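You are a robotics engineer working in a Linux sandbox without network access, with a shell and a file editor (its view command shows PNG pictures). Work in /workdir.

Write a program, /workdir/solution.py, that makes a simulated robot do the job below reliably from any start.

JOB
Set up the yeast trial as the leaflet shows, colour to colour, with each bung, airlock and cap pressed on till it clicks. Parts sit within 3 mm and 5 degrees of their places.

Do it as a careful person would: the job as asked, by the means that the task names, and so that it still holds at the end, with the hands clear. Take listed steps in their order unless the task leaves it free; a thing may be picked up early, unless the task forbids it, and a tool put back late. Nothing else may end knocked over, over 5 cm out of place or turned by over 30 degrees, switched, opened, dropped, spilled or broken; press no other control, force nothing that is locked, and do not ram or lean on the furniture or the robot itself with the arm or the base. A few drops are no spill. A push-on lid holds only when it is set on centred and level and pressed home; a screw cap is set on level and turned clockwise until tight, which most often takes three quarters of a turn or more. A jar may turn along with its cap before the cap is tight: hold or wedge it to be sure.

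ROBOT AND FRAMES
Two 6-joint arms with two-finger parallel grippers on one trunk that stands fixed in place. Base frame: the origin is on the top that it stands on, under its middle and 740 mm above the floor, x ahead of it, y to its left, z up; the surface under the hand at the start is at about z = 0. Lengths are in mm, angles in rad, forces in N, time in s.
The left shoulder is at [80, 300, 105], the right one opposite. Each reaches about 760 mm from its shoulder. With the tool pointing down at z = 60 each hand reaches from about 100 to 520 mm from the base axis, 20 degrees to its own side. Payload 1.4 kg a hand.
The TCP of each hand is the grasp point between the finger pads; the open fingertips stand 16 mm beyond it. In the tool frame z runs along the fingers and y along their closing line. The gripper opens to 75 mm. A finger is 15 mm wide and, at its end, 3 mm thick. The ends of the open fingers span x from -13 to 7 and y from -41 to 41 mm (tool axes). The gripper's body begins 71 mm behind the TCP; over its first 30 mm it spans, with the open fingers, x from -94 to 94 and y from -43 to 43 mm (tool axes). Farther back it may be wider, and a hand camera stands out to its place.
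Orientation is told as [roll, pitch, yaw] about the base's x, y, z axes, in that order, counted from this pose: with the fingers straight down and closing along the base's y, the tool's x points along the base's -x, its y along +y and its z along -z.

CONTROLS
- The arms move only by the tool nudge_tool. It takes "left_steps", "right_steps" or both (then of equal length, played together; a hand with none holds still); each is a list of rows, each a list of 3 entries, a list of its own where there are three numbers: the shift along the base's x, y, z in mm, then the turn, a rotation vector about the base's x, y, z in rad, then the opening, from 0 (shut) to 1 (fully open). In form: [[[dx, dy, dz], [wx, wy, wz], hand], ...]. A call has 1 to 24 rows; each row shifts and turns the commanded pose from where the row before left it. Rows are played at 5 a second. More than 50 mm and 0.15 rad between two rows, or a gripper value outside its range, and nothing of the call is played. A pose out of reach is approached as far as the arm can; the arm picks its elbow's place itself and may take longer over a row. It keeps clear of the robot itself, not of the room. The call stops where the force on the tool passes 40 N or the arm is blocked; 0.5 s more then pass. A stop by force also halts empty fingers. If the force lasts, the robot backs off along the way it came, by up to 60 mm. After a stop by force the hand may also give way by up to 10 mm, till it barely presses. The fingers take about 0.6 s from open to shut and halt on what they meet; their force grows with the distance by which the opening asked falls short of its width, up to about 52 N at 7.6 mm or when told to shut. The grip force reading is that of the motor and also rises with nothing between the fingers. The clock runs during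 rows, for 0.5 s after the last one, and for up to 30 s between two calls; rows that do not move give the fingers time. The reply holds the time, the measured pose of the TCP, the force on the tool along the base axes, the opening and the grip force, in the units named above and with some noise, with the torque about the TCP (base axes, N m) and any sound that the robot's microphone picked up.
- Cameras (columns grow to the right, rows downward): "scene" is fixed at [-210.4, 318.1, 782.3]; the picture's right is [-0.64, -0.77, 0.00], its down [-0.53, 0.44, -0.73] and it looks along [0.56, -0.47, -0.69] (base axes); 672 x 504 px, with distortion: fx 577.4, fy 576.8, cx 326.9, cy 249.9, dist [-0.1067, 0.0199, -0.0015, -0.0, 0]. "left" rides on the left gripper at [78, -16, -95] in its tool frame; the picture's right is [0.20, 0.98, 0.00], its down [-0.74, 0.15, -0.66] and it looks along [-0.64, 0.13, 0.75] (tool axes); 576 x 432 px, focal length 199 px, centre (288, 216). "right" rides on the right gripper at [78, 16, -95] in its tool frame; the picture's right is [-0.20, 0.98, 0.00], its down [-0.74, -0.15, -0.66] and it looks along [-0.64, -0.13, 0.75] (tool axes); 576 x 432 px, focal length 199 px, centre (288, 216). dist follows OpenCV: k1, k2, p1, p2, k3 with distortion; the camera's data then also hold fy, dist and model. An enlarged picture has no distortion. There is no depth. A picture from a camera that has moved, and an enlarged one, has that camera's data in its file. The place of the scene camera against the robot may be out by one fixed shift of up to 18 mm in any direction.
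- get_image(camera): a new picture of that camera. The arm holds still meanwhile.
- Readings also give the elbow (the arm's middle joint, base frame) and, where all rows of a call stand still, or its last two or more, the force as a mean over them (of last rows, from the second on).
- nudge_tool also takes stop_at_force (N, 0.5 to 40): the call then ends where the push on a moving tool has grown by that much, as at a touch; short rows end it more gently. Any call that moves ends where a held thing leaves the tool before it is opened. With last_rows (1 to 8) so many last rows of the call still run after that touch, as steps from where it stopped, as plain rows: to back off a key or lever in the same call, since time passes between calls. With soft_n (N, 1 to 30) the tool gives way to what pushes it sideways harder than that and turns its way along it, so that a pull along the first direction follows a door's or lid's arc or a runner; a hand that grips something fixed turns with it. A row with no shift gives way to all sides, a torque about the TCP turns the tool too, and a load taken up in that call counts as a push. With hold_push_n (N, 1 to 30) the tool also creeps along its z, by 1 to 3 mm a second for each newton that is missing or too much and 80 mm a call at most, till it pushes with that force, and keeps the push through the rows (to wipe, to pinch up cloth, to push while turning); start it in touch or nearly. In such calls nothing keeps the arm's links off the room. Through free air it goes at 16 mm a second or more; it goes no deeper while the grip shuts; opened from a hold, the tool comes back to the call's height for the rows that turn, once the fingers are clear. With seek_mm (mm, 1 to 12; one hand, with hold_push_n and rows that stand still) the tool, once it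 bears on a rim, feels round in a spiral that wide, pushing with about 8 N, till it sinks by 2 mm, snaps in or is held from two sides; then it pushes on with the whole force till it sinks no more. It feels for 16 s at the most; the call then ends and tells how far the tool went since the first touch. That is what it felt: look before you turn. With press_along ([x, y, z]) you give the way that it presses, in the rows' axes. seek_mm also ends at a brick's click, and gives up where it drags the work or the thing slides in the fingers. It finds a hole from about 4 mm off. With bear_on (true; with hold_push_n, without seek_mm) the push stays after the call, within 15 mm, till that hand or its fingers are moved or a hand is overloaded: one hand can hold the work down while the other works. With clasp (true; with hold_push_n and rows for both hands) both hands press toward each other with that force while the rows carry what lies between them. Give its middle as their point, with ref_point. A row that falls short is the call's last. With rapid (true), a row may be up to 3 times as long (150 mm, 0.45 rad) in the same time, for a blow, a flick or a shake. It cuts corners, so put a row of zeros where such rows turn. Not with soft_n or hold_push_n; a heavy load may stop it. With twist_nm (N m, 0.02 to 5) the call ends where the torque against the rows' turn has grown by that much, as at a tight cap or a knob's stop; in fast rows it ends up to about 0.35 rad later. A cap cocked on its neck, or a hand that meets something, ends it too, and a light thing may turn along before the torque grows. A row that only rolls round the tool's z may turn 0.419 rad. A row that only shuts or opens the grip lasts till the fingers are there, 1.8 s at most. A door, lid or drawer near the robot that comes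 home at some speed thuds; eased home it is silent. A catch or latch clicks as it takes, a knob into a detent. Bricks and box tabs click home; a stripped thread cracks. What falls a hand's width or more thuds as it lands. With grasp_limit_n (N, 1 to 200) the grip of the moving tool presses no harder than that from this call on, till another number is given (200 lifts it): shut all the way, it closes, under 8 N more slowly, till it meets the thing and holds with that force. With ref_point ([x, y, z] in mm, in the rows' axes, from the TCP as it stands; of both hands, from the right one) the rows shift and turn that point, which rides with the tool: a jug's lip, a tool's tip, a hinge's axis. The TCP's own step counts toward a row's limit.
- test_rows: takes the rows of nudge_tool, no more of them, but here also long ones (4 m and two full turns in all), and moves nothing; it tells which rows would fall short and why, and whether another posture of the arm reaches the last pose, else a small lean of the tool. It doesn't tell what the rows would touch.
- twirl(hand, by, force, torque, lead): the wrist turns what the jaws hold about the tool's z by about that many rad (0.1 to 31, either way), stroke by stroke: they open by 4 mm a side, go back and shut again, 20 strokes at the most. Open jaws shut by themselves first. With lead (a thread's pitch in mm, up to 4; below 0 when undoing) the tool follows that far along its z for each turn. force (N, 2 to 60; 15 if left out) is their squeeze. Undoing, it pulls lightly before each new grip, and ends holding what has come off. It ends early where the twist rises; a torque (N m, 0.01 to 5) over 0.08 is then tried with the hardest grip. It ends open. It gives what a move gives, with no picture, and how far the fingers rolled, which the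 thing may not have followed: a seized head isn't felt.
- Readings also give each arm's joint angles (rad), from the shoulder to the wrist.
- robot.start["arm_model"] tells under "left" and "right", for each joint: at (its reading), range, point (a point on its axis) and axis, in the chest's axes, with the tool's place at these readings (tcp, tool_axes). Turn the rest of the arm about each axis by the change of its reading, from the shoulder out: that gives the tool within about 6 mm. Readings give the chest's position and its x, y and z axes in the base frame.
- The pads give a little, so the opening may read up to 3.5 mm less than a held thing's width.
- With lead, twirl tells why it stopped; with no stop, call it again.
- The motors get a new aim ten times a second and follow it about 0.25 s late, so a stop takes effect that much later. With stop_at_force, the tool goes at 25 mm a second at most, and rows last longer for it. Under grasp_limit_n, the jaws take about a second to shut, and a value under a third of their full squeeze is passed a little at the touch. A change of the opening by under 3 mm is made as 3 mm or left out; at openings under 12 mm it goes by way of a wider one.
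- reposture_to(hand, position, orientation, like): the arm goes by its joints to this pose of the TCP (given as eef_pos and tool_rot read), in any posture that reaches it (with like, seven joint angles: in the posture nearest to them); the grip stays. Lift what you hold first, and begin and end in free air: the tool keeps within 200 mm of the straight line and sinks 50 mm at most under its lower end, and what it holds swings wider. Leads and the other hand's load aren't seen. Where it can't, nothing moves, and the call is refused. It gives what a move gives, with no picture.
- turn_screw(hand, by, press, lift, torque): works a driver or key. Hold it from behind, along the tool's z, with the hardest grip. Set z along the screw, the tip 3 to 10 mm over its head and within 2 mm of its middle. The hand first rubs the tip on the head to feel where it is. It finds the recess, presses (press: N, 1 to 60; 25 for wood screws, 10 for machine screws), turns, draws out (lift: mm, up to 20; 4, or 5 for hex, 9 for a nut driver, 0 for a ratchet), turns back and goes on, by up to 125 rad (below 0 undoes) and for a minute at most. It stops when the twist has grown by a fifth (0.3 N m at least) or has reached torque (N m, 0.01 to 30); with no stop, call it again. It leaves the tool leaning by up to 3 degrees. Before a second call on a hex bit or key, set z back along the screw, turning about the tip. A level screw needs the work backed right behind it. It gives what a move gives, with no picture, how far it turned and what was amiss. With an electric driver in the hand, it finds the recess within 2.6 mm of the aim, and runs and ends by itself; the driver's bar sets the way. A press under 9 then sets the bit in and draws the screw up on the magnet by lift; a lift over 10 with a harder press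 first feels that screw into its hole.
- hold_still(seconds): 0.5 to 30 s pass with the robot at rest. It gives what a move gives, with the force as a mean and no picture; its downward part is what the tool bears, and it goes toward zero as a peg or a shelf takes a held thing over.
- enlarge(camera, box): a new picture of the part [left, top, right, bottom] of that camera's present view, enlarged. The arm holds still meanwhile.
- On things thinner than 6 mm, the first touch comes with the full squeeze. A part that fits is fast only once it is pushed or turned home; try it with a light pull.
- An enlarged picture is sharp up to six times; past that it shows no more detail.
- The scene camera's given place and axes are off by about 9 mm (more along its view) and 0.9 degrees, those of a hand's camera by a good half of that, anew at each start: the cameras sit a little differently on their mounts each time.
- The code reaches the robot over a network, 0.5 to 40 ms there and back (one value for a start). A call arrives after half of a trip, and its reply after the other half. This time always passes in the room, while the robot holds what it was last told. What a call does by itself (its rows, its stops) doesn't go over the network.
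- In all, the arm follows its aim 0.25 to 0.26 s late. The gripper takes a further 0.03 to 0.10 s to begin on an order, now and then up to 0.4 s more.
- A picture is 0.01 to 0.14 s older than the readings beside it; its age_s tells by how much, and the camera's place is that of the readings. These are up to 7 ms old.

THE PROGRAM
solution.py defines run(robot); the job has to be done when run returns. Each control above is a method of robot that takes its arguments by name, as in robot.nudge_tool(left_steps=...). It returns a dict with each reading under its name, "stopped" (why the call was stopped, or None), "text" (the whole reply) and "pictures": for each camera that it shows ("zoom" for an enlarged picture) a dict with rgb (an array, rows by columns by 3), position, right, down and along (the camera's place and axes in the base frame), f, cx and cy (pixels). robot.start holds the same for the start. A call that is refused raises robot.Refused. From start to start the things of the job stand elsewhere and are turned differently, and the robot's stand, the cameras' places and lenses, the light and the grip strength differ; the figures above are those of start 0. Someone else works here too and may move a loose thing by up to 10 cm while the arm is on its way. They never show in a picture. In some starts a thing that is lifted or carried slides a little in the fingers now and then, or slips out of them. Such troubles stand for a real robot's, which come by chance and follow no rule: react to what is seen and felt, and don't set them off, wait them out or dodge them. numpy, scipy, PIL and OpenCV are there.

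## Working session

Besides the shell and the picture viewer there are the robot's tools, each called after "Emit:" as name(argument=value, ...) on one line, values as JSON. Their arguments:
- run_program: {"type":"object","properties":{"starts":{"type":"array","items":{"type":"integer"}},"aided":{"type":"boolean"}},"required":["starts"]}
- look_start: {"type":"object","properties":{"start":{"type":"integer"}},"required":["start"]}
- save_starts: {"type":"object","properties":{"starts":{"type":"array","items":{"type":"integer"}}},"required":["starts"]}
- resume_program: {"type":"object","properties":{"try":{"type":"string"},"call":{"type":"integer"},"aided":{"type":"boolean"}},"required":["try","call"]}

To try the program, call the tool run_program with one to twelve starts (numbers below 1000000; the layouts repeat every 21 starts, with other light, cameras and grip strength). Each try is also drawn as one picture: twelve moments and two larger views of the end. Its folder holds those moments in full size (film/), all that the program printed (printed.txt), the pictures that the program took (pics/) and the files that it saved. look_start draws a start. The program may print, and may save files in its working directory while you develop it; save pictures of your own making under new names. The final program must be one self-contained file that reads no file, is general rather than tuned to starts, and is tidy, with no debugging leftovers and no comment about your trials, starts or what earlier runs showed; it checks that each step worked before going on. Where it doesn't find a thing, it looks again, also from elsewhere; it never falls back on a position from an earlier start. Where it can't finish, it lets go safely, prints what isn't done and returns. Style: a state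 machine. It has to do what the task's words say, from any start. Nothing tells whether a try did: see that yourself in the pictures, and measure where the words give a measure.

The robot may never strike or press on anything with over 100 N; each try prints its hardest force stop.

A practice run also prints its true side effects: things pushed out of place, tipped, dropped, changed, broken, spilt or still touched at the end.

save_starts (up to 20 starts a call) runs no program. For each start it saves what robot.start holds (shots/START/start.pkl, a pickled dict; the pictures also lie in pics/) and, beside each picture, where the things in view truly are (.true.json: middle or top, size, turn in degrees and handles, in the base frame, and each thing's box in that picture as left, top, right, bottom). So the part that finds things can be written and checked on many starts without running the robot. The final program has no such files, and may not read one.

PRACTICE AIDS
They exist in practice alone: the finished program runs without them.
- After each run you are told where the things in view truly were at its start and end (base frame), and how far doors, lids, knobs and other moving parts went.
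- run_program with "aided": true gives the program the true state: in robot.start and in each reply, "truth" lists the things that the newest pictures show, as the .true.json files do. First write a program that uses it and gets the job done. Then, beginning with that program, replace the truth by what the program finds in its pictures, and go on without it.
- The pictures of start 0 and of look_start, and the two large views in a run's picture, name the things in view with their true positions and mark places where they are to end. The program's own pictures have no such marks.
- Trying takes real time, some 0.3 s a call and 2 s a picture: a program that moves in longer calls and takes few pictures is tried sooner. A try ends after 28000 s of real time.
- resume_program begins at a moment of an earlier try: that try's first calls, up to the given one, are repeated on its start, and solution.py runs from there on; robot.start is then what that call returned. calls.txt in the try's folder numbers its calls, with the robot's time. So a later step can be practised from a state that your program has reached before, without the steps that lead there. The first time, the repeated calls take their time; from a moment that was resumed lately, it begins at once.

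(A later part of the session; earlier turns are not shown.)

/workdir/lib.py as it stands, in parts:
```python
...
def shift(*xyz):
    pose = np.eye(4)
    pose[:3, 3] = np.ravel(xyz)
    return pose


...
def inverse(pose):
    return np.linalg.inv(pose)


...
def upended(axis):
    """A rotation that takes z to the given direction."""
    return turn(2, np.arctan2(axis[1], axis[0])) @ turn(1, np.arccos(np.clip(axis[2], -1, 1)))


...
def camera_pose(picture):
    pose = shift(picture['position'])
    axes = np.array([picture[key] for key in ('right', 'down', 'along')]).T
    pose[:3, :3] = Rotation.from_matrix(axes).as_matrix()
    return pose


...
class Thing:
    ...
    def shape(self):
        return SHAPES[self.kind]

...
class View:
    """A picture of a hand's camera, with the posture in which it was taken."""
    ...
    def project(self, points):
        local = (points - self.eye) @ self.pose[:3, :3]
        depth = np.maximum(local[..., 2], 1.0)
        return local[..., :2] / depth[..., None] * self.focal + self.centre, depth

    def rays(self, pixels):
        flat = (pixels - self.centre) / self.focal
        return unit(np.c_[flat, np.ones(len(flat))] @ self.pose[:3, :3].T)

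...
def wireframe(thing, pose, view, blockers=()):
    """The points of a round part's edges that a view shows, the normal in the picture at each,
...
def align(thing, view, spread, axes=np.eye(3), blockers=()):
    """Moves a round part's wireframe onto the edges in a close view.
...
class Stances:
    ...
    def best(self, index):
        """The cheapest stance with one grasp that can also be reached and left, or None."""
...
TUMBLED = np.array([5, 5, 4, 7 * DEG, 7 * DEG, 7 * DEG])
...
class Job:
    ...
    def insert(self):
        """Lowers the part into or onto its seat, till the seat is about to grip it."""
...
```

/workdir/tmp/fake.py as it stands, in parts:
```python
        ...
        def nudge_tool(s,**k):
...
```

Emit:
run_program(starts=[9458,9461,9479,9500], aided=true)

```text
start 9458: the program ran to its end; ended at 571 s after 334 calls; force stops 0; side effects: none; picture: runs/061_start9458/film.png
truly, at the start (base frame, mm): red trial bottle middle [164.0, 26.0, 64.0], turned -115.0 degrees; yellow trial bottle middle [-3.0, 165.0, 64.0], turned -108.0 degrees; blue trial bottle middle [357.0, -39.0, 64.0], turned 169.0 degrees; red bung middle [80.0, -75.0, 14.0], turned -41.0 degrees; red airlock middle [498.0, 200.0, 17.0], turned 139.0 degrees; red dust cap middle [755.0, 243.0, 8.0], turned -24.0 degrees; yellow bung middle [250.0, -140.0, 14.0], turned 160.0 degrees; yellow airlock middle [716.0, -58.0, 17.0], turned 124.0 degrees; yellow dust cap middle [473.0, -41.0, 8.0], turned -65.0 degrees; blue bung middle [333.0, 226.0, 14.0], turned 130.0 degrees; blue airlock middle [415.0, -131.0, 17.0], turned -22.0 degrees; blue dust cap middle [572.0, -34.0, 8.0], turned -148.0 degrees; leaflet middle [403.0, 374.0, 133.0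], turned 1.0 degrees; airlock stand middle [690.0, 150.0, 14.0], turned 0.0 degrees
truly, at the end (base frame, mm): red trial bottle middle [164.0, 26.0, 64.0], turned -115.0 degrees; yellow trial bottle middle [-3.0, 165.0, 64.0], turned -108.0 degrees; blue trial bottle middle [357.0, -39.0, 64.0], turned 169.0 degrees; red bung middle [80.0, -75.0, 14.0], turned -41.0 degrees; red airlock middle [498.0, 200.0, 17.0], turned 139.0 degrees; red dust cap middle [330.0, -239.0, 8.0], turned -97.0 degrees; yellow bung middle [250.0, -140.0, 14.0], turned 160.0 degrees; yellow airlock middle [474.0, -226.0, 17.0], turned 28.0 degrees; yellow dust cap middle [473.0, -41.0, 8.0], turned -65.0 degrees; blue bung middle [333.0, 226.0, 14.0], turned 130.0 degrees; blue airlock middle [415.0, -131.0, 17.0], turned -22.0 degrees; blue dust cap middle [178.0, -90.0, 8.0], turned -172.0 degrees; leaflet middle [403.0, 374.0, 133.0], turned 1.0 degrees
CARRY: the yellow airlock cannot be put there the way it is held

start 9461: the program ran to its end; ended at 410 s after 241 calls; force stops 0; side effects: none; picture: runs/061_start9461/film.png
truly, at the start (base frame, mm): red trial bottle middle [411.0, 103.0, 64.0], turned -49.0 degrees; yellow trial bottle middle [214.0, -253.0, 64.0], turned -119.0 degrees; blue trial bottle middle [276.0, 204.0, 64.0], turned 60.0 degrees; red bung middle [136.0, 6.0, 14.0], turned -28.0 degrees; red airlock middle [491.0, -28.0, 17.0], turned 167.0 degrees; yellow bung middle [388.0, -290.0, 14.0], turned -139.0 degrees; yellow airlock middle [563.0, -135.0, 17.0], turned 111.0 degrees; yellow dust cap middle [607.0, -67.0, 8.0], turned -158.0 degrees; blue bung middle [194.0, 138.0, 14.0], turned 139.0 degrees; blue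 airlock middle [757.0, -342.0, 17.0], turned -155.0 degrees; blue dust cap middle [605.0, -311.0, 8.0], turned 84.0 degrees; airlock stand middle [665.0, -240.0, 14.0], turned -45.0 degrees; leaflet middle [618.0, 123.0, 133.0], turned -45.0 degrees
truly, at the end (base frame, mm): red trial bottle middle [411.0, 103.0, 64.0], turned -49.0 degrees; yellow trial bottle middle [214.0, -253.0, 64.0], turned -119.0 degrees; blue trial bottle middle [276.0, 204.0, 64.0], turned 60.0 degrees; red bung middle [136.0, 6.0, 14.0], turned -28.0 degrees; red airlock middle [491.0, -28.0, 17.0], turned 167.0 degrees; yellow airlock middle [246.0, -99.0, 17.0], turned -152.0 degrees; yellow dust cap middle [607.0, -67.0, 8.0], turned -158.0 degrees; blue bung middle [194.0, 138.0, 14.0], turned 139.0 degrees; blue airlock middle [210.0, 29.0, 17.0], turned -40.0 degrees; blue dust cap middle [605.0, -311.0, 8.0], turned 84.0 degrees
CARRY: the blue airlock cannot be put there the way it is held

start 9479: the program ran to its end; ended at 576 s after 312 calls; force stops 0; side effects: none; picture: runs/061_start9479/film.png
truly, at the start (base frame, mm): red trial bottle middle [164.0, 26.0, 64.0], turned -115.0 degrees; yellow trial bottle middle [-3.0, 165.0, 64.0], turned -108.0 degrees; blue trial bottle middle [357.0, -39.0, 64.0], turned 169.0 degrees; red bung middle [80.0, -75.0, 14.0], turned -41.0 degrees; red airlock middle [498.0, 200.0, 17.0], turned 139.0 degrees; red dust cap middle [755.0, 243.0, 8.0], turned -24.0 degrees; yellow bung middle [250.0, -140.0, 14.0], turned 160.0 degrees; yellow airlock middle [716.0, -58.0, 17.0], turned 124.0 degrees; yellow dust cap middle [473.0, -41.0, 8.0], turned -65.0 degrees; blue bung middle [333.0, 226.0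, 14.0], turned 130.0 degrees; blue airlock middle [415.0, -131.0, 17.0], turned -22.0 degrees; blue dust cap middle [572.0, -34.0, 8.0], turned -148.0 degrees; leaflet middle [403.0, 374.0, 133.0], turned 1.0 degrees; airlock stand middle [690.0, 150.0, 14.0], turned 0.0 degrees
truly, at the end (base frame, mm): red trial bottle middle [164.0, 26.0, 64.0], turned -115.0 degrees; yellow trial bottle middle [-3.0, 165.0, 64.0], turned -108.0 degrees; blue trial bottle middle [357.0, -39.0, 64.0], turned 169.0 degrees; red bung middle [80.0, -75.0, 14.0], turned -41.0 degrees; red airlock middle [498.0, 200.0, 17.0], turned 139.0 degrees; red dust cap middle [329.0, -241.0, 8.0], turned -89.0 degrees; yellow bung middle [250.0, -140.0, 14.0], turned 160.0 degrees; yellow airlock middle [716.0, -58.0, 17.0], turned 124.0 degrees; yellow dust cap middle [473.0, -41.0, 8.0], turned -65.0 degrees; blue bung middle [333.0, 226.0, 14.0], turned 130.0 degrees; blue airlock middle [415.0, -131.0, 17.0], turned -22.0 degrees; blue dust cap middle [179.0, -90.0, 8.0], turned -171.0 degrees; leaflet middle [403.0, 374.0, 133.0], turned 1.0 degrees

start 9500: the program ran to its end; ended at 422 s after 266 calls; force stops 0; side effects: none; picture: runs/061_start9500/film.png
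truly, at the start (base frame, mm): red trial bottle middle [164.0, 26.0, 64.0], turned -115.0 degrees; yellow trial bottle middle [-3.0, 165.0, 64.0], turned -108.0 degrees; blue trial bottle middle [357.0, -39.0, 64.0], turned 169.0 degrees; red bung middle [80.0, -75.0, 14.0], turned -41.0 degrees; red airlock middle [498.0, 200.0, 17.0], turned 139.0 degrees; red dust cap middle [755.0, 243.0, 8.0], turned -24.0 degrees; yellow bung middle [250.0, -140.0, 14.0], turned 160.0 degrees; yellow airlock middle [716.0, -58.0, 17.0], turned 124.0 degrees; yellow dust cap middle [473.0, -41.0, 8.0], turned -65.0 degrees; blue bung middle [333.0, 226.0, 14.0], turned 130.0 degrees; blue airlock middle [415.0, -131.0, 17.0], turned -22.0 degrees; blue dust cap middle [572.0, -34.0, 8.0], turned -148.0 degrees; leaflet middle [403.0, 374.0, 133.0], turned 1.0 degrees; airlock stand middle [690.0, 150.0, 14.0], turned 0.0 degrees
truly, at the end (base frame, mm): red trial bottle middle [164.0, 26.0, 64.0], turned -115.0 degrees; yellow trial bottle middle [-3.0, 165.0, 64.0], turned -108.0 degrees; blue trial bottle middle [357.0, -39.0, 64.0], turned 169.0 degrees; red bung middle [80.0, -75.0, 14.0], turned -41.0 degrees; red airlock middle [498.0, 200.0, 17.0], turned 139.0 degrees; red dust cap middle [328.0, -240.0, 8.0], turned -97.0 degrees; yellow bung middle [250.0, -140.0, 14.0], turned 160.0 degrees; yellow airlock middle [420.0, -277.0, 17.0], turned 88.0 degrees; yellow dust cap middle [473.0, -41.0, 8.0], turned -65.0 degrees; blue bung middle [333.0, 226.0, 14.0], turned 130.0 degrees; blue airlock middle [415.0, -131.0, 17.0], turned -22.0 degrees; blue dust cap middle [178.0, -91.0, 8.0], turned -170.0 degrees; leaflet middle [403.0, 374.0, 133.0], turned 1.0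 degrees
CARRY: the yellow airlock cannot be put there the way it is held
```

```bash
cd /workdir && cp tmp/final_060.py solution.py; for s in 9458 9461 9479 9500; do echo == $s; grep -h 'PEEK\|settle\|  grip\|CHOOSE\|move\|Trouble' runs/061_start$s/log.txt | cut -c1-420 | tail -22; done; ls runs/061_start*/peek*
```

```text
== 9458
[222 380s] CHOOSE 
[222 380s]    move red cap left leave 16.21 0 w 41 h 19.49 tilt 50.0 [ -6.1  73.7 -66.7  32.2   5.3  -1.2] [ 340. -240.]
[244 440s]    settle [-6.2  1.5 -6.3] [ 0.2  1.1 -0.2] 3 [-1.2  0.2  0.1  0.1  0.5 -0.2]
[245 442s]    grip 40.1 11.7 [-1.9  0.   0.6]
[261 459s] CHOOSE red cap
[261 459s]    move yellow airlock right leave 17.72 0 w 9 h -2.44 tilt 132.0 [ 28.5  71.6 -57.5  28.5 -35.3  71.2] [ 438.  -308.1]
[277 501s]    settle [ 1.9 -0.3  1. ] [ 0.3 -0.4 -0.4] 0 [ 1.9 -0.3  1.   0.3 -0.4 -0.4]
[278 501s] PEEK before yellow airlock edges 0.66 stem point in tool: planned [-3.2  0.  15. ] believed [-4.5  0.8 16. ] seen [-4.4  2.7 16.2] axis [-7.3 -2.1  6.5] width 24.8 force [-4.  -2.3  0.5] angles [ 28.6  74.5 -63.3  32.4 -36.   72. ] tool [694.3 -23.2  20.8] [728.9 -56.7  16.7] lean 89.9 T0:[716.0, -58.0, 17.0] tilt 90 yaw 124.0
[280 503s] PEEK after yellow airlock edges 0.5 stem point in tool: planned [-3.2  0.  15. ] believed [-6.   1.9 14.8] seen [-8.7  8.7 21.2] axis [-7.5 -3.2  5.7] width 7.5 force [-2.5 -1.   0.3] angles [ 28.6  75.2 -64.4  33.  -35.9  72. ] tool [694.3 -23.1  18.7] [733.4 -59.4  17.7] lean 90.4 T0:[719.0, -56.0, 20.0] tilt 85 yaw 150.0
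[280 503s]    grip 7.5 42.6 [-2.5 -1.   0.3]
[299 523s] CHOOSE yellow airlock
[299 523s]    move blue cap right leave 11.15 0 w 41 h 20.89 tilt 30.0 [ 26.8  60.6 -50.7  52.7  -0.6   5.1] [190. -90.]
[317 550s]    settle [-2.   2.6 -1.2] [-0.   0.4 -0.1] 3 [ 0.3  1.8 -1.3 -0.3  0.7 -0.2]
[318 553s]    grip 40.1 9.2 [-3.8 -2.   0. ]
[334 571s] CHOOSE blue cap
[334 571s]    move red bottle right seat 1.53 0 w 35 h 123.72 tilt 40.0 [ 72.5 -10.7  30.1  33.4  -6.9  12.8] [314.9  70.6]
== 9461
[168 268s] CHOOSE 
[168 268s]    move yellow airlock right leave 14.49 0 w 9 h 8.46 tilt 106.0 [ 22.6  52.9 -40.7  67.2 -16.9  92. ] [ 272.  -128.1]
[186 320s]    settle [-0.5 -0.4 -3.7] [-0.3  0.5  0.2] 1 [-0.4  0.1  1.  -0.3  0.5 -0.1]
[187 320s] PEEK before yellow airlock edges 0.72 stem point in tool: planned [ 1.9  0.  12.2] believed [ 1.8 -0.2 11.1] seen [ 3.5 -0.8 12.2] axis [-9.6  0.   2.7] width 25.2 force [0.3 0.6 1.4] angles [ 22.1  52.  -38.8  65.5 -16.3  91.2] tool [553.3 -96.2  29. ] [ 567.8 -127.    16.3] lean 90.3 T0:[563.0, -135.0, 17.0] tilt 90 yaw 111.0
[189 322s] PEEK after yellow airlock edges 0.69 stem point in tool: planned [ 1.9  0.  12.2] believed [ 1.  -1.5  8.9] seen [ 0.4  0.7 10.1] axis [-9.7  0.1  2.6] width 7.8 force [-0.1 -0.   1.4] angles [ 22.2  52.  -38.4  64.7 -16.4  91.2] tool [554.8 -95.3  27. ] [ 571.2 -127.9   18. ] lean 89.3 T0:[568.0, -137.0, 17.0] tilt 90 yaw 22.0
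[189 322s]    grip 7.8 43.4 [-0.1 -0.   1.4]
[207 344s] CHOOSE yellow airlock
[207 344s]    move blue airlock right leave 14.9 0 w 9 h -3.33 tilt 138.0 [ -7.4  70.2 -62.5  36.8  13.4 -13.2] [220.  16.]
[217 383s]    settle [ 2.  -0.3 -0.5] [-0.3 -0.1 -0.2] 0 [ 2.  -0.3 -0.5 -0.3 -0.1 -0.2]
[218 383s] PEEK before blue airlock edges 0.78 stem point in tool: planned [-3.   0.  15.2] believed [-3.9 -0.2 16.9] seen [-6.3 -0.4 15.7] axis [-6.6  2.1  7.2] width 25.8 force [-4.5  0.6 -0.1] angles [ -7.6  71.9 -65.8  39.1  14.4 -14.1] tool [ 719.8 -348.5   23. ] [ 765.9 -330.4   17.1] lean 89.9 T0:[757.0, -342.0, 17.0] tilt 90 yaw -155.0
[220 384s] PEEK after blue airlock edges 0.73 stem point in tool: planned [-3.   0.  15.2] believed [-0.5 -0.1 16.5] seen [-7.8 -0.2 15.4] axis [-6.8  0.2  7.3] width 7.5 force [-2.6  0.1  0.4] angles [ -7.5  72.8 -67.8  39.6  14.4 -14.2] tool [ 722.2 -348.    25.1] [ 771.3 -335.2   21.2] lean 89.0 T0:[763.0, -347.0, 21.0] tilt 89 yaw 119.0
[220 384s]    grip 7.5 42.5 [-2.6  0.1  0.4]
[241 410s] CHOOSE blue airlock
[241 410s]    move red bottle left seat 1.53 0 w 35 h 123.72 tilt 40.0 [-30.3  -0.1  20.6  27.2   1.9  -3.8] [338.8 -19.3]
== 9479
[234 400s] CHOOSE 
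[234 400s]    move red cap left leave 15.57 0 w 41 h 19.49 tilt 50.0 [ -4.7  70.8 -60.8  29.1  -0.3   3.7] [ 340. -240.]
[250 450s]    settle [-1.9  0.2  2.3] [-0.1  0.2  0.1] 0 [-1.9  0.2  2.3 -0.1  0.2  0.1]
[251 452s]    grip 40.0 5.6 [-0.6  0.   0.8]
[267 468s] CHOOSE red cap
[267 468s]    move yellow airlock right leave 17.6 0 w 9 h -2.12 tilt 130.0 [ 27.   67.5 -49.8  23.5 -29.1  67.5] [ 438.  -308.1]
[281 511s] CHOOSE yellow airlock
[281 511s]    move blue cap right leave 11.15 0 w 41 h 20.89 tilt 30.0 [ 26.9  60.7 -51.1  53.   -0.6   5.3] [190. -90.]
[295 556s]    settle [-2.1 -0.9 -1.3] [-0.3  0.4 -0.2] 2 [-1.  -0.7  0.  -0.5  0.8 -0.1]
[296 558s]    grip 40.0 9.6 [-0.2 -0.4  0.9]
[312 576s] CHOOSE blue cap
[312 576s]    move red bottle right seat 1.53 0 w 35 h 123.72 tilt 40.0 [ 72.6 -10.8  30.1  33.6  -6.9  12.9] [315.   71.1]
== 9500
[166 257s] CHOOSE 
[166 257s]    move red cap left leave 15.79 0 w 41 h 19.49 tilt 50.0 [ -6.2  72.2 -63.9  30.7   5.4  -0.3] [ 340. -240.]
[178 300s]    settle [-0.9  1.7 -0.7] [0.2 0.1 0.4] 0 [-0.9  1.7 -0.7  0.2  0.1  0.4]
[179 301s]    grip 38.7 5.3 [ 0.6 -0.2  1.8]
[195 320s] CHOOSE red cap
[195 320s]    move yellow airlock right leave 17.84 0 w 9 h -2.44 tilt 132.0 [ 28.6  72.7 -60.   30.2 -36.   72.3] [ 438.  -308.1]
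[213 360s]    settle [-1.9 -1.5 -4.8] [-0.1  0.5 -0. ] 1 [-2.   1.2  2.2  0.1  0.5 -0.2]
[214 360s] PEEK before yellow airlock edges 0.41 stem point in tool: planned [-3.2  0.  15. ] believed [-3.2  0.2 11.9] seen [-2.   1.3 12. ] axis [-7.4 -2.9  6. ] width 24.7 force [-2.3 -1.4 -0.5] angles [ 28.4  74.  -61.5  29.9 -36.1  72.2] tool [699.4 -24.9  19.8] [726.8 -58.1  15.3] lean 90.6 T0:[725.0, -53.0, 17.0] tilt 90 yaw 46.0
[216 362s] PEEK after yellow airlock edges 0.62 stem point in tool: planned [-3.2  0.  15. ] believed [-4.9  1.1 11.6] seen [-4.2  5.  16.4] axis [-7.3 -1.9  6.5] width 7.5 force [-1.9 -1.3  0.8] angles [ 28.4  73.5 -60.1  28.9 -36.1  71.8] tool [698.9 -24.4  18. ] [735.6 -55.8  16. ] lean 88.7 T0:[725.0, -55.0, 17.0] tilt 90 yaw 50.0
[216 362s]    grip 7.5 45.1 [-1.9 -1.3  0.8]
[233 379s] CHOOSE yellow airlock
[233 379s]    move blue cap right leave 11.13 0 w 41 h 20.89 tilt 30.0 [ 26.7  59.8 -49.5  52.2  -0.7   5.5] [190. -90.]
[249 404s]    settle [ 2.  -1.3  0.1] [-0.4 -0.1 -0.6] 3 [-0.6  0.2 -1.3 -0.4 -0.1 -0.5]
[250 406s]    grip 39.5 11.3 [-1.2 -0.8  0.3]
[266 422s] CHOOSE blue cap
[266 422s]    move red bottle right seat 1.53 0 w 35 h 123.72 tilt 40.0 [ 72.5 -11.4  30.8  33.5  -7.   13.2] [315.8  69.2]
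runs/061_start9458/peek_0278_before.png
runs/061_start9458/peek_0280_after.png
runs/061_start9461/peek_0187_before.png
runs/061_start9461/peek_0189_after.png
runs/061_start9461/peek_0218_before.png
runs/061_start9461/peek_0220_after.png
runs/061_start9500/peek_0214_before.png
runs/061_start9500/peek_0216_after.png
```

```bash
cd /workdir && sed -n '258,284p' runs/060_start9458/calls.txt | tr '\n' ';'; ls runs/060_start9458/pics | grep png | sed -n '68,76p'
```

```text
258 470.0 s test_rows;259 472.8 s nudge_tool;260 472.9 s test_rows;261 478.2 s nudge_tool;262 478.2 s test_rows;263 480.5 s nudge_tool;264 480.5 s test_rows;265 481.2 s nudge_tool;266 481.2 s enlarge;267 483.2 s test_rows;268 484.6 s nudge_tool;269 484.6 s enlarge;270 486.5 s test_rows;271 488.0 s nudge_tool;272 489.3 s nudge_tool;273 490.2 s nudge_tool;274 490.3 s test_rows;275 491.8 s nudge_tool;276 491.8 s test_rows;277 493.3 s nudge_tool;278 493.4 s test_rows;279 494.9 s nudge_tool;280 495.7 s test_rows;281 501.1 s nudge_tool;282 501.1 s test_rows;283 502.7 s nudge_tool;284 502.7 s get_image;233_right.png
236_right.png
240_right.png
243_right.png
246_right.png
251_right.png
257_right.png
267_zoom.png
270_zoom.png
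```

```bash
cd /workdir && cat > solution.py <<'E'
def run(robot):
    def show(tag, r):
        T = r.get('truth') or []
        T = T['things'] if isinstance(T, dict) else T
        print(tag, r['left_eef_pos'], r['left_tool_rot'], r['left_grip_width'], r['left_ft_force'], r['left_joint angles'],
              [(t['centre'], t['tilt'], t['yaw']) for t in T if t['name'] == 'yellow airlock'])
    show('start', robot.start)
    show('before', robot.enlarge(camera='left', box=[208, 150, 368, 270]))
    robot.get_image(camera='left')
    robot.get_image(camera='scene')
    show('shut', robot.nudge_tool(left_steps=[[[0, 0, 0], [0, 0, 0], 0]], grasp_limit_n=40))
    show('after', robot.enlarge(camera='left', box=[208, 150, 368, 270]))
    robot.get_image(camera='left')
E
```

```text
(no output)
```

Emit:
resume_program(try="060_start9458", call=271, aided=true)

```text
start 9458: the program crashed; ended at 488 s after 1 calls; force stops 0; side effects: none; picture: runs/062_start9458/film.png
truly, at the start (base frame, mm): red trial bottle middle [164.0, 26.0, 64.0], turned -115.0 degrees; yellow trial bottle middle [-3.0, 165.0, 64.0], turned -108.0 degrees; blue trial bottle middle [357.0, -39.0, 64.0], turned 169.0 degrees; red bung middle [80.0, -75.0, 14.0], turned -41.0 degrees; red airlock middle [498.0, 200.0, 17.0], turned 139.0 degrees; red dust cap middle [755.0, 243.0, 8.0], turned -24.0 degrees; yellow bung middle [250.0, -140.0, 14.0], turned 160.0 degrees; yellow airlock middle [716.0, -58.0, 17.0], turned 124.0 degrees; yellow dust cap middle [473.0, -41.0, 8.0], turned -65.0 degrees; blue bung middle [333.0, 226.0, 14.0], turned 130.0 degrees; blue airlock middle [415.0, -131.0, 17.0], turned -22.0 degrees; blue dust cap middle [572.0, -34.0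, 8.0], turned -148.0 degrees; leaflet middle [403.0, 374.0, 133.0], turned 1.0 degrees; airlock stand middle [690.0, 150.0, 14.0], turned 0.0 degrees
truly, at the end (base frame, mm): red trial bottle middle [164.0, 26.0, 64.0], turned -115.0 degrees; yellow trial bottle middle [-3.0, 165.0, 64.0], turned -108.0 degrees; blue trial bottle middle [357.0, -39.0, 64.0], turned 169.0 degrees; red bung middle [80.0, -75.0, 14.0], turned -41.0 degrees; red airlock middle [498.0, 200.0, 17.0], turned 139.0 degrees; red dust cap middle [330.0, -242.0, 8.0], turned -92.0 degrees; yellow bung middle [250.0, -140.0, 14.0], turned 160.0 degrees; yellow airlock middle [723.0, -53.0, 17.0], turned 34.0 degrees; yellow dust cap middle [473.0, -41.0, 8.0], turned -65.0 degrees; blue bung middle [333.0, 226.0, 14.0], turned 130.0 degrees; blue airlock middle [415.0, -131.0, 17.0], turned -22.0 degrees; blue dust cap middle [572.0, -34.0, 8.0], turned -148.0 degrees; airlock stand middle [690.0, 150.0, 14.0], turned 0.0 degrees; leaflet middle [403.0, 374.0, 133.0], turned 1.0 degrees
start [202.3, 583.3, 394.3] [0.008, -1.127, 1.096] 54.7 [0.9, 0.5, -0.1] [-1.105, -0.298, 0.0, 1.316, 0.998, 1.571, -0.003] [([723.0, -53.0, 17.0], 90, 34.0)]
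Traceback (most recent call last):
  File "solution.py", line 8, in run
    show('before', robot.enlarge(camera='left', box=[208, 150, 368, 270]))
    ~~~~^^^^^^^^^^^^^^^^^^^^^^^^^^^^^^^^^^^^^^^^^^^^^^^^^^^^^^^^^^^^^^^^^^
  File "solution.py", line 5, in show
    print(tag, r['left_eef_pos'], r['left_tool_rot'], r['left_grip_width'], r['left_ft_force'], r['left_joint angles'],
               ~^^^^^^^^^^^^^^^^
KeyError: 'left_eef_pos'
```

```bash
cd /workdir && cp tmp/final_060.py solution.py; ./zm 062_start9458 0-2000 480
```

```text
(no output)
```

View /workdir/tmp/mo.png

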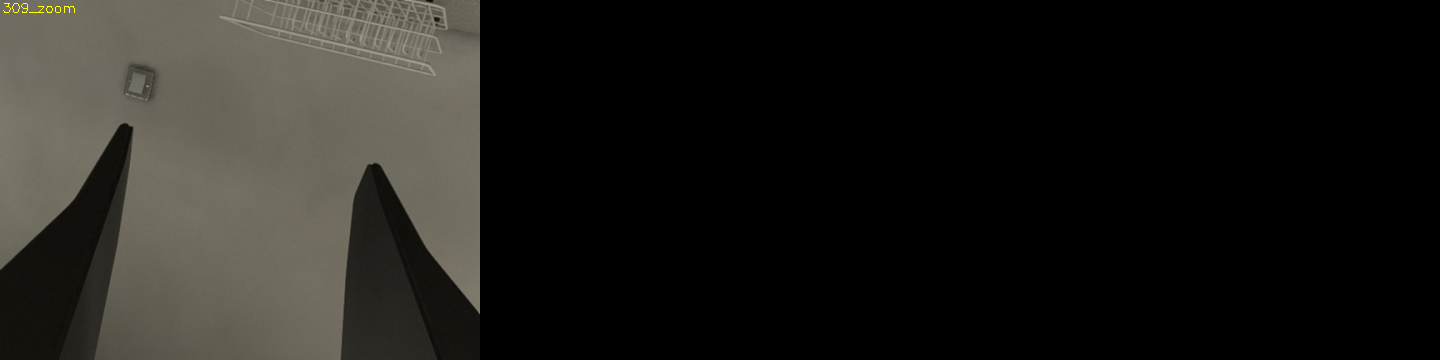

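```bash
cd /workdir && cat > solution.py <<'E'
def run(robot):
    def show(tag, r):
        T = r.get('truth') or []
        T = T['things'] if isinstance(T, dict) else T
        print(tag, [r.get('right_' + k) for k in ('eef_pos', 'tool_rot', 'grip_width', 'ft_force', 'joint angles')],
              [(t['centre'], t['tilt'], t['yaw']) for t in T if t['name'] == 'yellow airlock'])
    show('start', robot.start)
    show('before', robot.enlarge(camera='right', box=[208, 150, 368, 270]))
    robot.get_image(camera='right')
    robot.get_image(camera='scene')
    show('shut', robot.nudge_tool(right_steps=[[[0, 0, 0], [0, 0, 0], 0]], grasp_limit_n=40))
    show('after', robot.enlarge(camera='right', box=[208, 150, 368, 270]))
    robot.get_image(camera='right')
E
```

```text
(no output)
```

Emit:
resume_program(try="060_start9458", call=271, aided=true)

```text
start 9458: the program ran to its end; ended at 489 s after 6 calls; force stops 0; side effects: none; picture: runs/063_start9458/film.png
truly, at the start (base frame, mm): red trial bottle middle [164.0, 26.0, 64.0], turned -115.0 degrees; yellow trial bottle middle [-3.0, 165.0, 64.0], turned -108.0 degrees; blue trial bottle middle [357.0, -39.0, 64.0], turned 169.0 degrees; red bung middle [80.0, -75.0, 14.0], turned -41.0 degrees; red airlock middle [498.0, 200.0, 17.0], turned 139.0 degrees; red dust cap middle [755.0, 243.0, 8.0], turned -24.0 degrees; yellow bung middle [250.0, -140.0, 14.0], turned 160.0 degrees; yellow airlock middle [716.0, -58.0, 17.0], turned 124.0 degrees; yellow dust cap middle [473.0, -41.0, 8.0], turned -65.0 degrees; blue bung middle [333.0, 226.0, 14.0], turned 130.0 degrees; blue airlock middle [415.0, -131.0, 17.0], turned -22.0 degrees; blue dust cap middle [572.0, -34.0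, 8.0], turned -148.0 degrees; leaflet middle [403.0, 374.0, 133.0], turned 1.0 degrees; airlock stand middle [690.0, 150.0, 14.0], turned 0.0 degrees
truly, at the end (base frame, mm): red trial bottle middle [164.0, 26.0, 64.0], turned -115.0 degrees; yellow trial bottle middle [-3.0, 165.0, 64.0], turned -108.0 degrees; blue trial bottle middle [357.0, -39.0, 64.0], turned 169.0 degrees; red bung middle [80.0, -75.0, 14.0], turned -41.0 degrees; red airlock middle [498.0, 200.0, 17.0], turned 139.0 degrees; red dust cap middle [330.0, -242.0, 8.0], turned -92.0 degrees; yellow bung middle [250.0, -140.0, 14.0], turned 160.0 degrees; yellow airlock middle [728.0, -50.0, 17.0], turned 34.0 degrees; yellow dust cap middle [473.0, -41.0, 8.0], turned -65.0 degrees; blue bung middle [333.0, 226.0, 14.0], turned 130.0 degrees; blue airlock middle [415.0, -131.0, 17.0], turned -22.0 degrees; blue dust cap middle [572.0, -34.0, 8.0], turned -148.0 degrees; airlock stand middle [690.0, 150.0, 14.0], turned 0.0 degrees; leaflet middle [403.0, 374.0, 133.0], turned 1.0 degrees
start [[693.3, -26.4, 19.2], [0.804, -0.679, -1.346], 24.8, [-0.8, -0.3, 1.9], [0.51, 1.346, 0.0, 0.37, 0.614, 2.241, 1.262]] [([723.0, -53.0, 17.0], 90, 34.0)]
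before [None, None, None, None, None] [([723.0, -53.0, 17.0], 90, 34.0)]
shut [[692.5, -26.5, 9.7], [0.792, -0.683, -1.339], 0.0, [2.4, 1.6, -0.8], [0.51, 1.347, 0.0, 0.398, 0.592, 2.241, 1.26]] [([728.0, -50.0, 17.0], 90, 34.0)]
after [None, None, None, None, None] [([728.0, -50.0, 17.0], 90, 34.0)]
```

```bash
cd /workdir && cp tmp/final_060.py solution.py; ./zm 063_start9458 0-2000 480
```

```text
(no output)
```

View /workdir/tmp/mo.png

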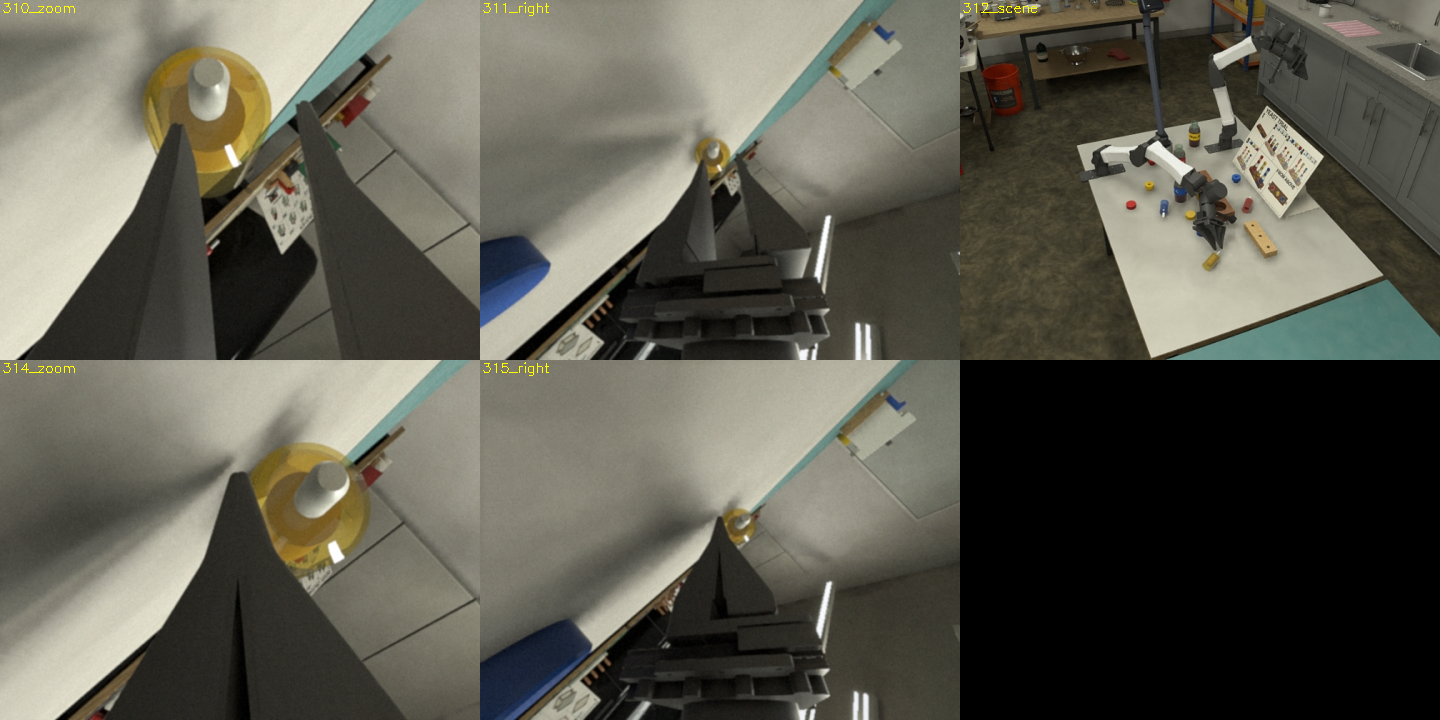

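```bash
cd /workdir && cat > tmp/stem1.py <<'E'
import sys,json,glob
sys.path.insert(0,'/workdir')
from lib import *
from types import SimpleNamespace as NS
np.set_printoptions(precision=1,suppress=True)
def load(d,n):
    f=glob.glob(f'runs/{d}/pics/{n:03d}_*.png')[0]
    p=json.load(open(f[:-4]+'.json'));p['rgb']=cv2.imread(f)[...,::-1].copy();return p
D='060_start9458'
st=dict(pictures={h:json.load(open(f'runs/{D}/pics/000_{h}.json')) for h in ('left','right')})
M=np.eye(4);M[:3,3]=(78,16,-95);R=np.array([[-0.20,0.98,0.00],[-0.74,-0.15,-0.66],[-0.64,-0.13,0.75]]).T;M[:3,:3]=Rotation.from_matrix(R).as_matrix()
def mk(p):
    v=View.__new__(View);v.arm=NS(white=np.ones(3),held=None);v.rgb=p['rgb'];v.focal=p['f'];v.centre=np.array([p['cx'],p['cy']])
    v.size=np.array(v.rgb.shape[1::-1]);v.pose=camera_pose(p);v.eye=v.pose[:3,3];v.cache={'hidden':(cv2.dilate((v.rgb.max(2)<70).astype('u1'),np.ones((15,15))))};return v
ims=[];poses=[]
vs=[mk(load(*k)) for k in ((D,302),(D,305),('063_start9458',310))]
for v,base in zip(vs,((175*1.6,108*1.6),(185*1.6,108*1.6),(208*1.2,108*1.2))):
    ray=v.rays(np.array([base]))[0];best=[]
    for depth in (150,160,170,180,190,200):
        p=v.eye+ray*depth
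        t=Thing('airlock','yellow',shift(p)@upended(np.array([.56,-.83,0]))@shift(0,0,-23))
        pose,e=align(t,v,TUMBLED);best.append((e,depth,pose))
    e,depth,pose=max(best,key=lambda b:b[0]);poses.append(pose)
    tool=v.pose@inverse(M)
    print('edges %.2f'%e,[round(b[0],2) for b in best],'stem',(pose@[0,0,10,1])[:3],'axis',pose[:3,2]*10,'tool',tool[:3,3],'stem in tool',(inverse(tool)@pose@[0,0,10,1])[:3],'in last tool',(inverse(vs[2].pose@inverse(M))@pose@[0,0,10,1])[:3])
    im=v.rgb.copy()
    for q in v.project(wireframe(t,pose,v)[0])[0]: cv2.circle(im,q.astype(int).tolist(),1,(0,255,0),-1)
    ims.append(cv2.resize(im,(480,360)))
print('tool axes',(vs[2].pose@inverse(M))[:3,:3].T*10)
cv2.imwrite('tmp/a.png',np.hstack(ims)[...,::-1])
E
./py tmp/stem1.py; grep -n 'STAND_OFF =\|STROKE =\|STROKE,\|STEPS_OFF =\|STROKE_PACE' m/*.py | head -5; grep -n 'def way_out' -A26 m/g_plan.py; grep -n 'def follow' -A32 m/h_robot.py; grep -h 'look\|measure\|SEEN\|HIDDEN' runs/061_start9500/log.txt runs/061_start9458/log.txt runs/061_start9479/log.txt | grep airlock | cut -c1-250
```

```text
edges 0.69 [np.float64(0.67), np.float64(0.69), np.float64(0.68), np.float64(0.68), np.float64(0.68), np.float64(0.68)] stem [705.2 -32.2   9.9] axis [ 5.4 -8.4 -0.4] tool [674.9 -19.8  56.5] stem in tool [ 14.5 -16.8  52.4] in last tool [-0.4 -2.9 16.2]
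edges 0.71 [np.float64(0.71), np.float64(0.71), np.float64(0.7), np.float64(0.37), np.float64(0.39), np.float64(0.36)] stem [707.3 -31.4  11.2] axis [ 5.4 -8.4 -0.4] tool [688.4 -30.7  39.1] stem in tool [14.1 -5.6 30.1] in last tool [-1.  -0.4 17. ]
edges 0.64 [np.float64(0.63), np.float64(0.64), np.float64(0.63), np.float64(0.63), np.float64(0.33), np.float64(0.29)] stem [709.8 -29.   -3. ] axis [ 5.4 -8.4 -0.4] tool [693.8 -25.9  20. ] stem in tool [ 9.3 -5.5 26. ] in last tool [ 9.3 -5.5 26. ]
tool axes [[-1.7  7.6 -6.3]
 [ 5.8  5.9  5.6]
 [ 8.  -2.6 -5.4]]
m/g_plan.py:5:STAND_OFF = 50.0  # the length of the straight way to and from a grasp
m/g_plan.py:6:STEPS_OFF = np.linspace(0.2, 1, 5) * STAND_OFF
m/h_robot.py:4:STROKE, STROKE_PACE = 16.0, 2.0  # the length of a fine move, and of each of its rows
m/h_robot.py:111:        return self.glide(arm, shift(step) @ arm.tool(), STROKE_PACE, lag=arm.lag())
m/h_robot.py:122:        back = np.r_[STROKE / 2, STROKE:-1:-STROKE_PACE]
115:    def way_out(self, arm, tool, opening, solids, load=None):
116-        """The best direction for a straight move away from a tool pose, and the room on it."""
117-        ways = unit(np.array([UP - 0.8 * tool[:3, 2], UP, 0.3 * UP - tool[:3, 2]]))
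118-        if load and load[0].at(tool @ inverse(load[1])).gap_to(solids) < -3:
119-            ways, load = UP[None], None  # it sits in something
120-        tools = np.array([shift(way * step) @ tool for way in ways for step in STEPS_OFF])
121-        postures = arm.solve(tools)
122-        room = np.minimum(self.clearance(arm, postures, opening, solids, load) + self.daring,
123-                          60 * leeway(postures) - 1).reshape(len(ways), -1).clip(-6, 6)
124-        best = (room.min(1) + room.mean(1) / 10).argmax()
125-        return ways[best], room[best]
126-
127-    def waypoints(self, ends, count):
128-        """Random postures round the way between two; most keep the hand's attitude."""
129-        random = self.random
130-        blend = np.clip(random.uniform(-0.5, 1.5, (count, 2)), 0, 1)[:, [0, 1, 1, 1, 1, 1]]
131-        sizes = random.uniform(0.05, 0.7, (count, 3)) * (random.random((count, 3)) < (0.6, 1, 0.4))
132-        scatter = random.normal(size=(count, 6)) * sizes[:, [0, 1, 1, 2, 2, 2]]
133-        scatter[:, 3] -= scatter[:, 1:3].sum(1)
134-        postures = ends[0] + blend * (ends[1] - ends[0]) + scatter
135-        return postures[(leeway(postures) > 0.05) & (postures[:, 2] >= min(STRAIGHT, *ends[:, 2]))]
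136-
137-    def route(self, arm, goal, opening):
138-        """Postures that lead freely from the arm's present one to the goal, or None.
139-
140-        Paths grow from both ends till they meet; the margin shrinks if they are slow to.
141-        """
87:    def follow(self, arm, postures, lag=None, **options):
88-        """Goes through nearby postures. Tells whether nothing stopped the arm.
89-
90-        The commands run ahead by lag, or else by as much as the joints are likely to trail.
91-        """
92-        if not leeway(postures).min() > -3 * DEG:
93-            raise Trouble(f'the {arm.name} arm cannot reach there')
94-        if lag is None:
95-            turning = np.abs(postures[-1] - arm.angles) > DRAG / 2
96-            heading = np.sign(np.diff([arm.angles, *postures], axis=0))
97-            lag = arm.lag() + turning * DRAG * (heading - arm.heading)
98-        aims = postures + lag - yielding(postures, arm.push)
99-        return self.play(arm, arm.motor_pose(np.clip(aims, LOWER, UPPER)), **options)
100-
101-    def glide(self, arm, tool, step=10.0, **options):
102-        """Moves the tool straight to a true pose, by this many millimetres a row."""
103-        start = arm.tool()
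104-        change = difference(start, tool)
105-        count = int(max(length(change[:3]) / step, length(change[3:]) / (0.008 * step))) + 1
106-        poses = np.array([moved(start, change * (k + 1) / count) for k in range(count)])
107-        return self.follow(arm, arm.solve(poses), **options)
108-
109-    def creep(self, arm, step):
110-        """Goes on from the end of a stroke, at its pace."""
111-        return self.glide(arm, shift(step) @ arm.tool(), STROKE_PACE, lag=arm.lag())
112-
113-    def stroke(self, arm, goal, way=UP, gain=1.0):
114-        """Backs off along a way, and brings the tool or its load to a true pose at a steady pace.
115-
116-        Friction ends all such strokes alike, so each makes good what the one before it missed.
117-        """
118-        grasp = arm.grasp if arm.held else np.eye(4)
119-        start = arm.tool() @ inverse(grasp)
[206 351s]    measure yellow airlock 0.79 0.56 0.97 [729.3 -61.2  15.4] lean 90.2 d [ 2.1 -3.3 -1.4] T0:[716.0, -58.0, 17.0] tilt 90 yaw 124.0
[209 354s]    measure yellow airlock 0.78 0.46 0.86 [729.1 -58.1  15.7] lean 90.2 d [-0.4  3.   0.3] T0:[716.0, -58.0, 17.0] tilt 90 yaw 124.0
[219 364s]    measure yellow airlock 0.67 0.67 1.0 [736.4 -71.1  54.8] lean 89.3 d [ 88.5 -79.9  -0.8] T0:[703.0, -52.0, 55.0] tilt 90 yaw 48.0
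[222 366s]    measure yellow airlock 0.51 0.94 1.0 [717.  -64.1 100.8] lean 89.2 d [ 0.4  0.  -0.5] T0:[682.0, -44.0, 100.0] tilt 90 yaw 48.0
[225 373s]    measure yellow airlock 0.56 0.89 1.0 [ 457.9 -270.9   37.1] lean 88.7 d [-0.2 -0.6  0. ] T0:[416.0, -271.0, 37.0] tilt 91 yaw 89.0
[233 379s]    measure yellow airlock 0.6 0.52 1.0 [ 461.  -278.9   16.7] lean 89.7 d [  1.  -10.3  -0.5] T0:[420.0, -277.0, 17.0] tilt 90 yaw 88.0
[272 495s]    measure yellow airlock 0.68 0.55 0.97 [727.6 -57.4  17. ] lean 90.2 d [ 2.3  0.5 -0.1] T0:[716.0, -58.0, 17.0] tilt 90 yaw 124.0
[275 498s]    measure yellow airlock 0.74 0.49 0.93 [727.8 -57.9  15.6] lean 90.1 d [ 0.2 -0.5 -1.4] T0:[716.0, -58.0, 17.0] tilt 90 yaw 124.0
[283 505s]    measure yellow airlock 0.51 0.71 1.0 [732.8 -72.4  62. ] lean 95.2 d [ 80.6 -83.7  11.3] T0:[701.0, -53.0, 57.0] tilt 85 yaw 148.0
[286 508s]    measure yellow airlock 0.33 0.73 1.0 [713.  -65.  108.4] lean 95.3 d [-0.1  0.2  0.3] T0:[682.0, -45.0, 104.0] tilt 85 yaw 148.0
[291 517s]    measure yellow airlock 0.35 0.6 1.0 [ 457.2 -268.7   38.1] lean 89.5 d [ 0.8 -0.3  0.7] T0:[431.0, -243.0, 37.0] tilt 91 yaw -114.0
[299 523s]    measure yellow airlock 0.24 0.1 1.0 [ 469.6 -265.8   17. ] lean 90.4 d [8.3 3.5 0.3] T0:[471.0, -227.0, 17.0] tilt 90 yaw 28.0
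[278 508s]    measure yellow airlock 0.71 0.54 0.96 [728.8 -59.6  16.9] lean 90.2 d [ 5.2 -0.7  0. ] T0:[716.0, -58.0, 17.0] tilt 90 yaw 124.0
[281 511s]    measure yellow airlock 0.53 0.51 0.85 [741.6 -85.    7.8] lean 89.7 d [ 62.  -98.4  -9.5] T0:[716.0, -58.0, 17.0] tilt 90 yaw 124.0
```

View /workdir/tmp/a.png

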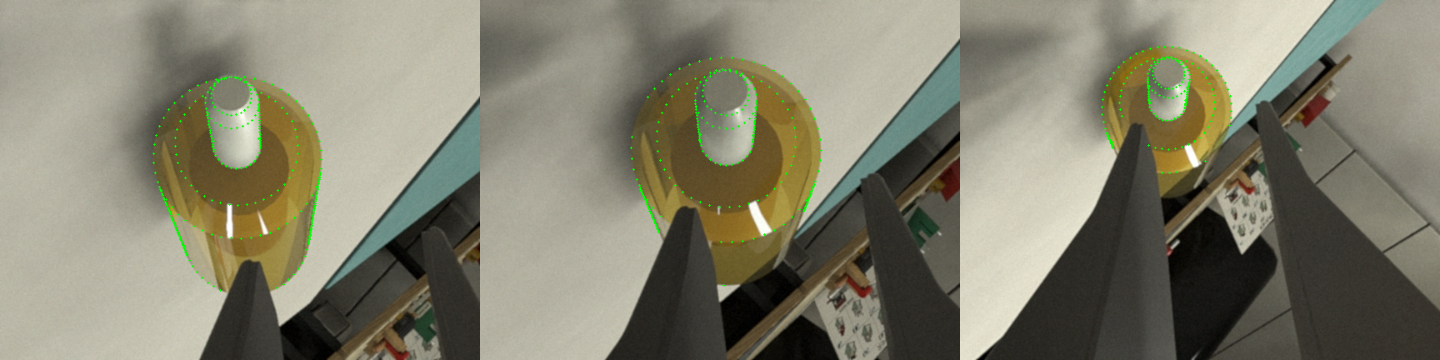

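```bash
cd /workdir && cmp solution.py tmp/final_060.py && echo same && wc solution.py && python3 tmp/lint.py 100; grep -n -i -E "truth|open\(|pickle|DEV|debug|trial|start [0-9]" solution.py | head -20
```

```text
same
  2414  14187 115653 solution.py
2415 lines
long Counter()
never read ['_', '__init__', '__str__', 'approach', 'carry', 'check', 'choose', 'engage', 'finish', 'grip', 'insert', 'let_go', 'lift', 'line_up', 'loosen', 'press', 'recover', 'release', 'set_down', 'survey']
undefined {'trouble', 'refusal'}
1:"""Set up the yeast trial: bottles into the rack, then bungs, airlocks and dust caps.
768:        trials = best + scatter * random.normal(size=(count, 6)) * (np.arange(count) > 0)[:, None]
775:                columns = np.rint(((trials - best) @ slopes.T + reach) / step).astype(int)
779:                trials = np.linalg.solve(weighted @ slopes + np.eye(6), pull)[..., 0]
781:        winner = np.argmax(150 * scores - 0.5 * length(trials) ** 2)
782:        return trials[winner], scores[winner]
2409:        print('Not in place: ' + ', '.join(undone) if undone else 'The yeast trial is set up.')
```

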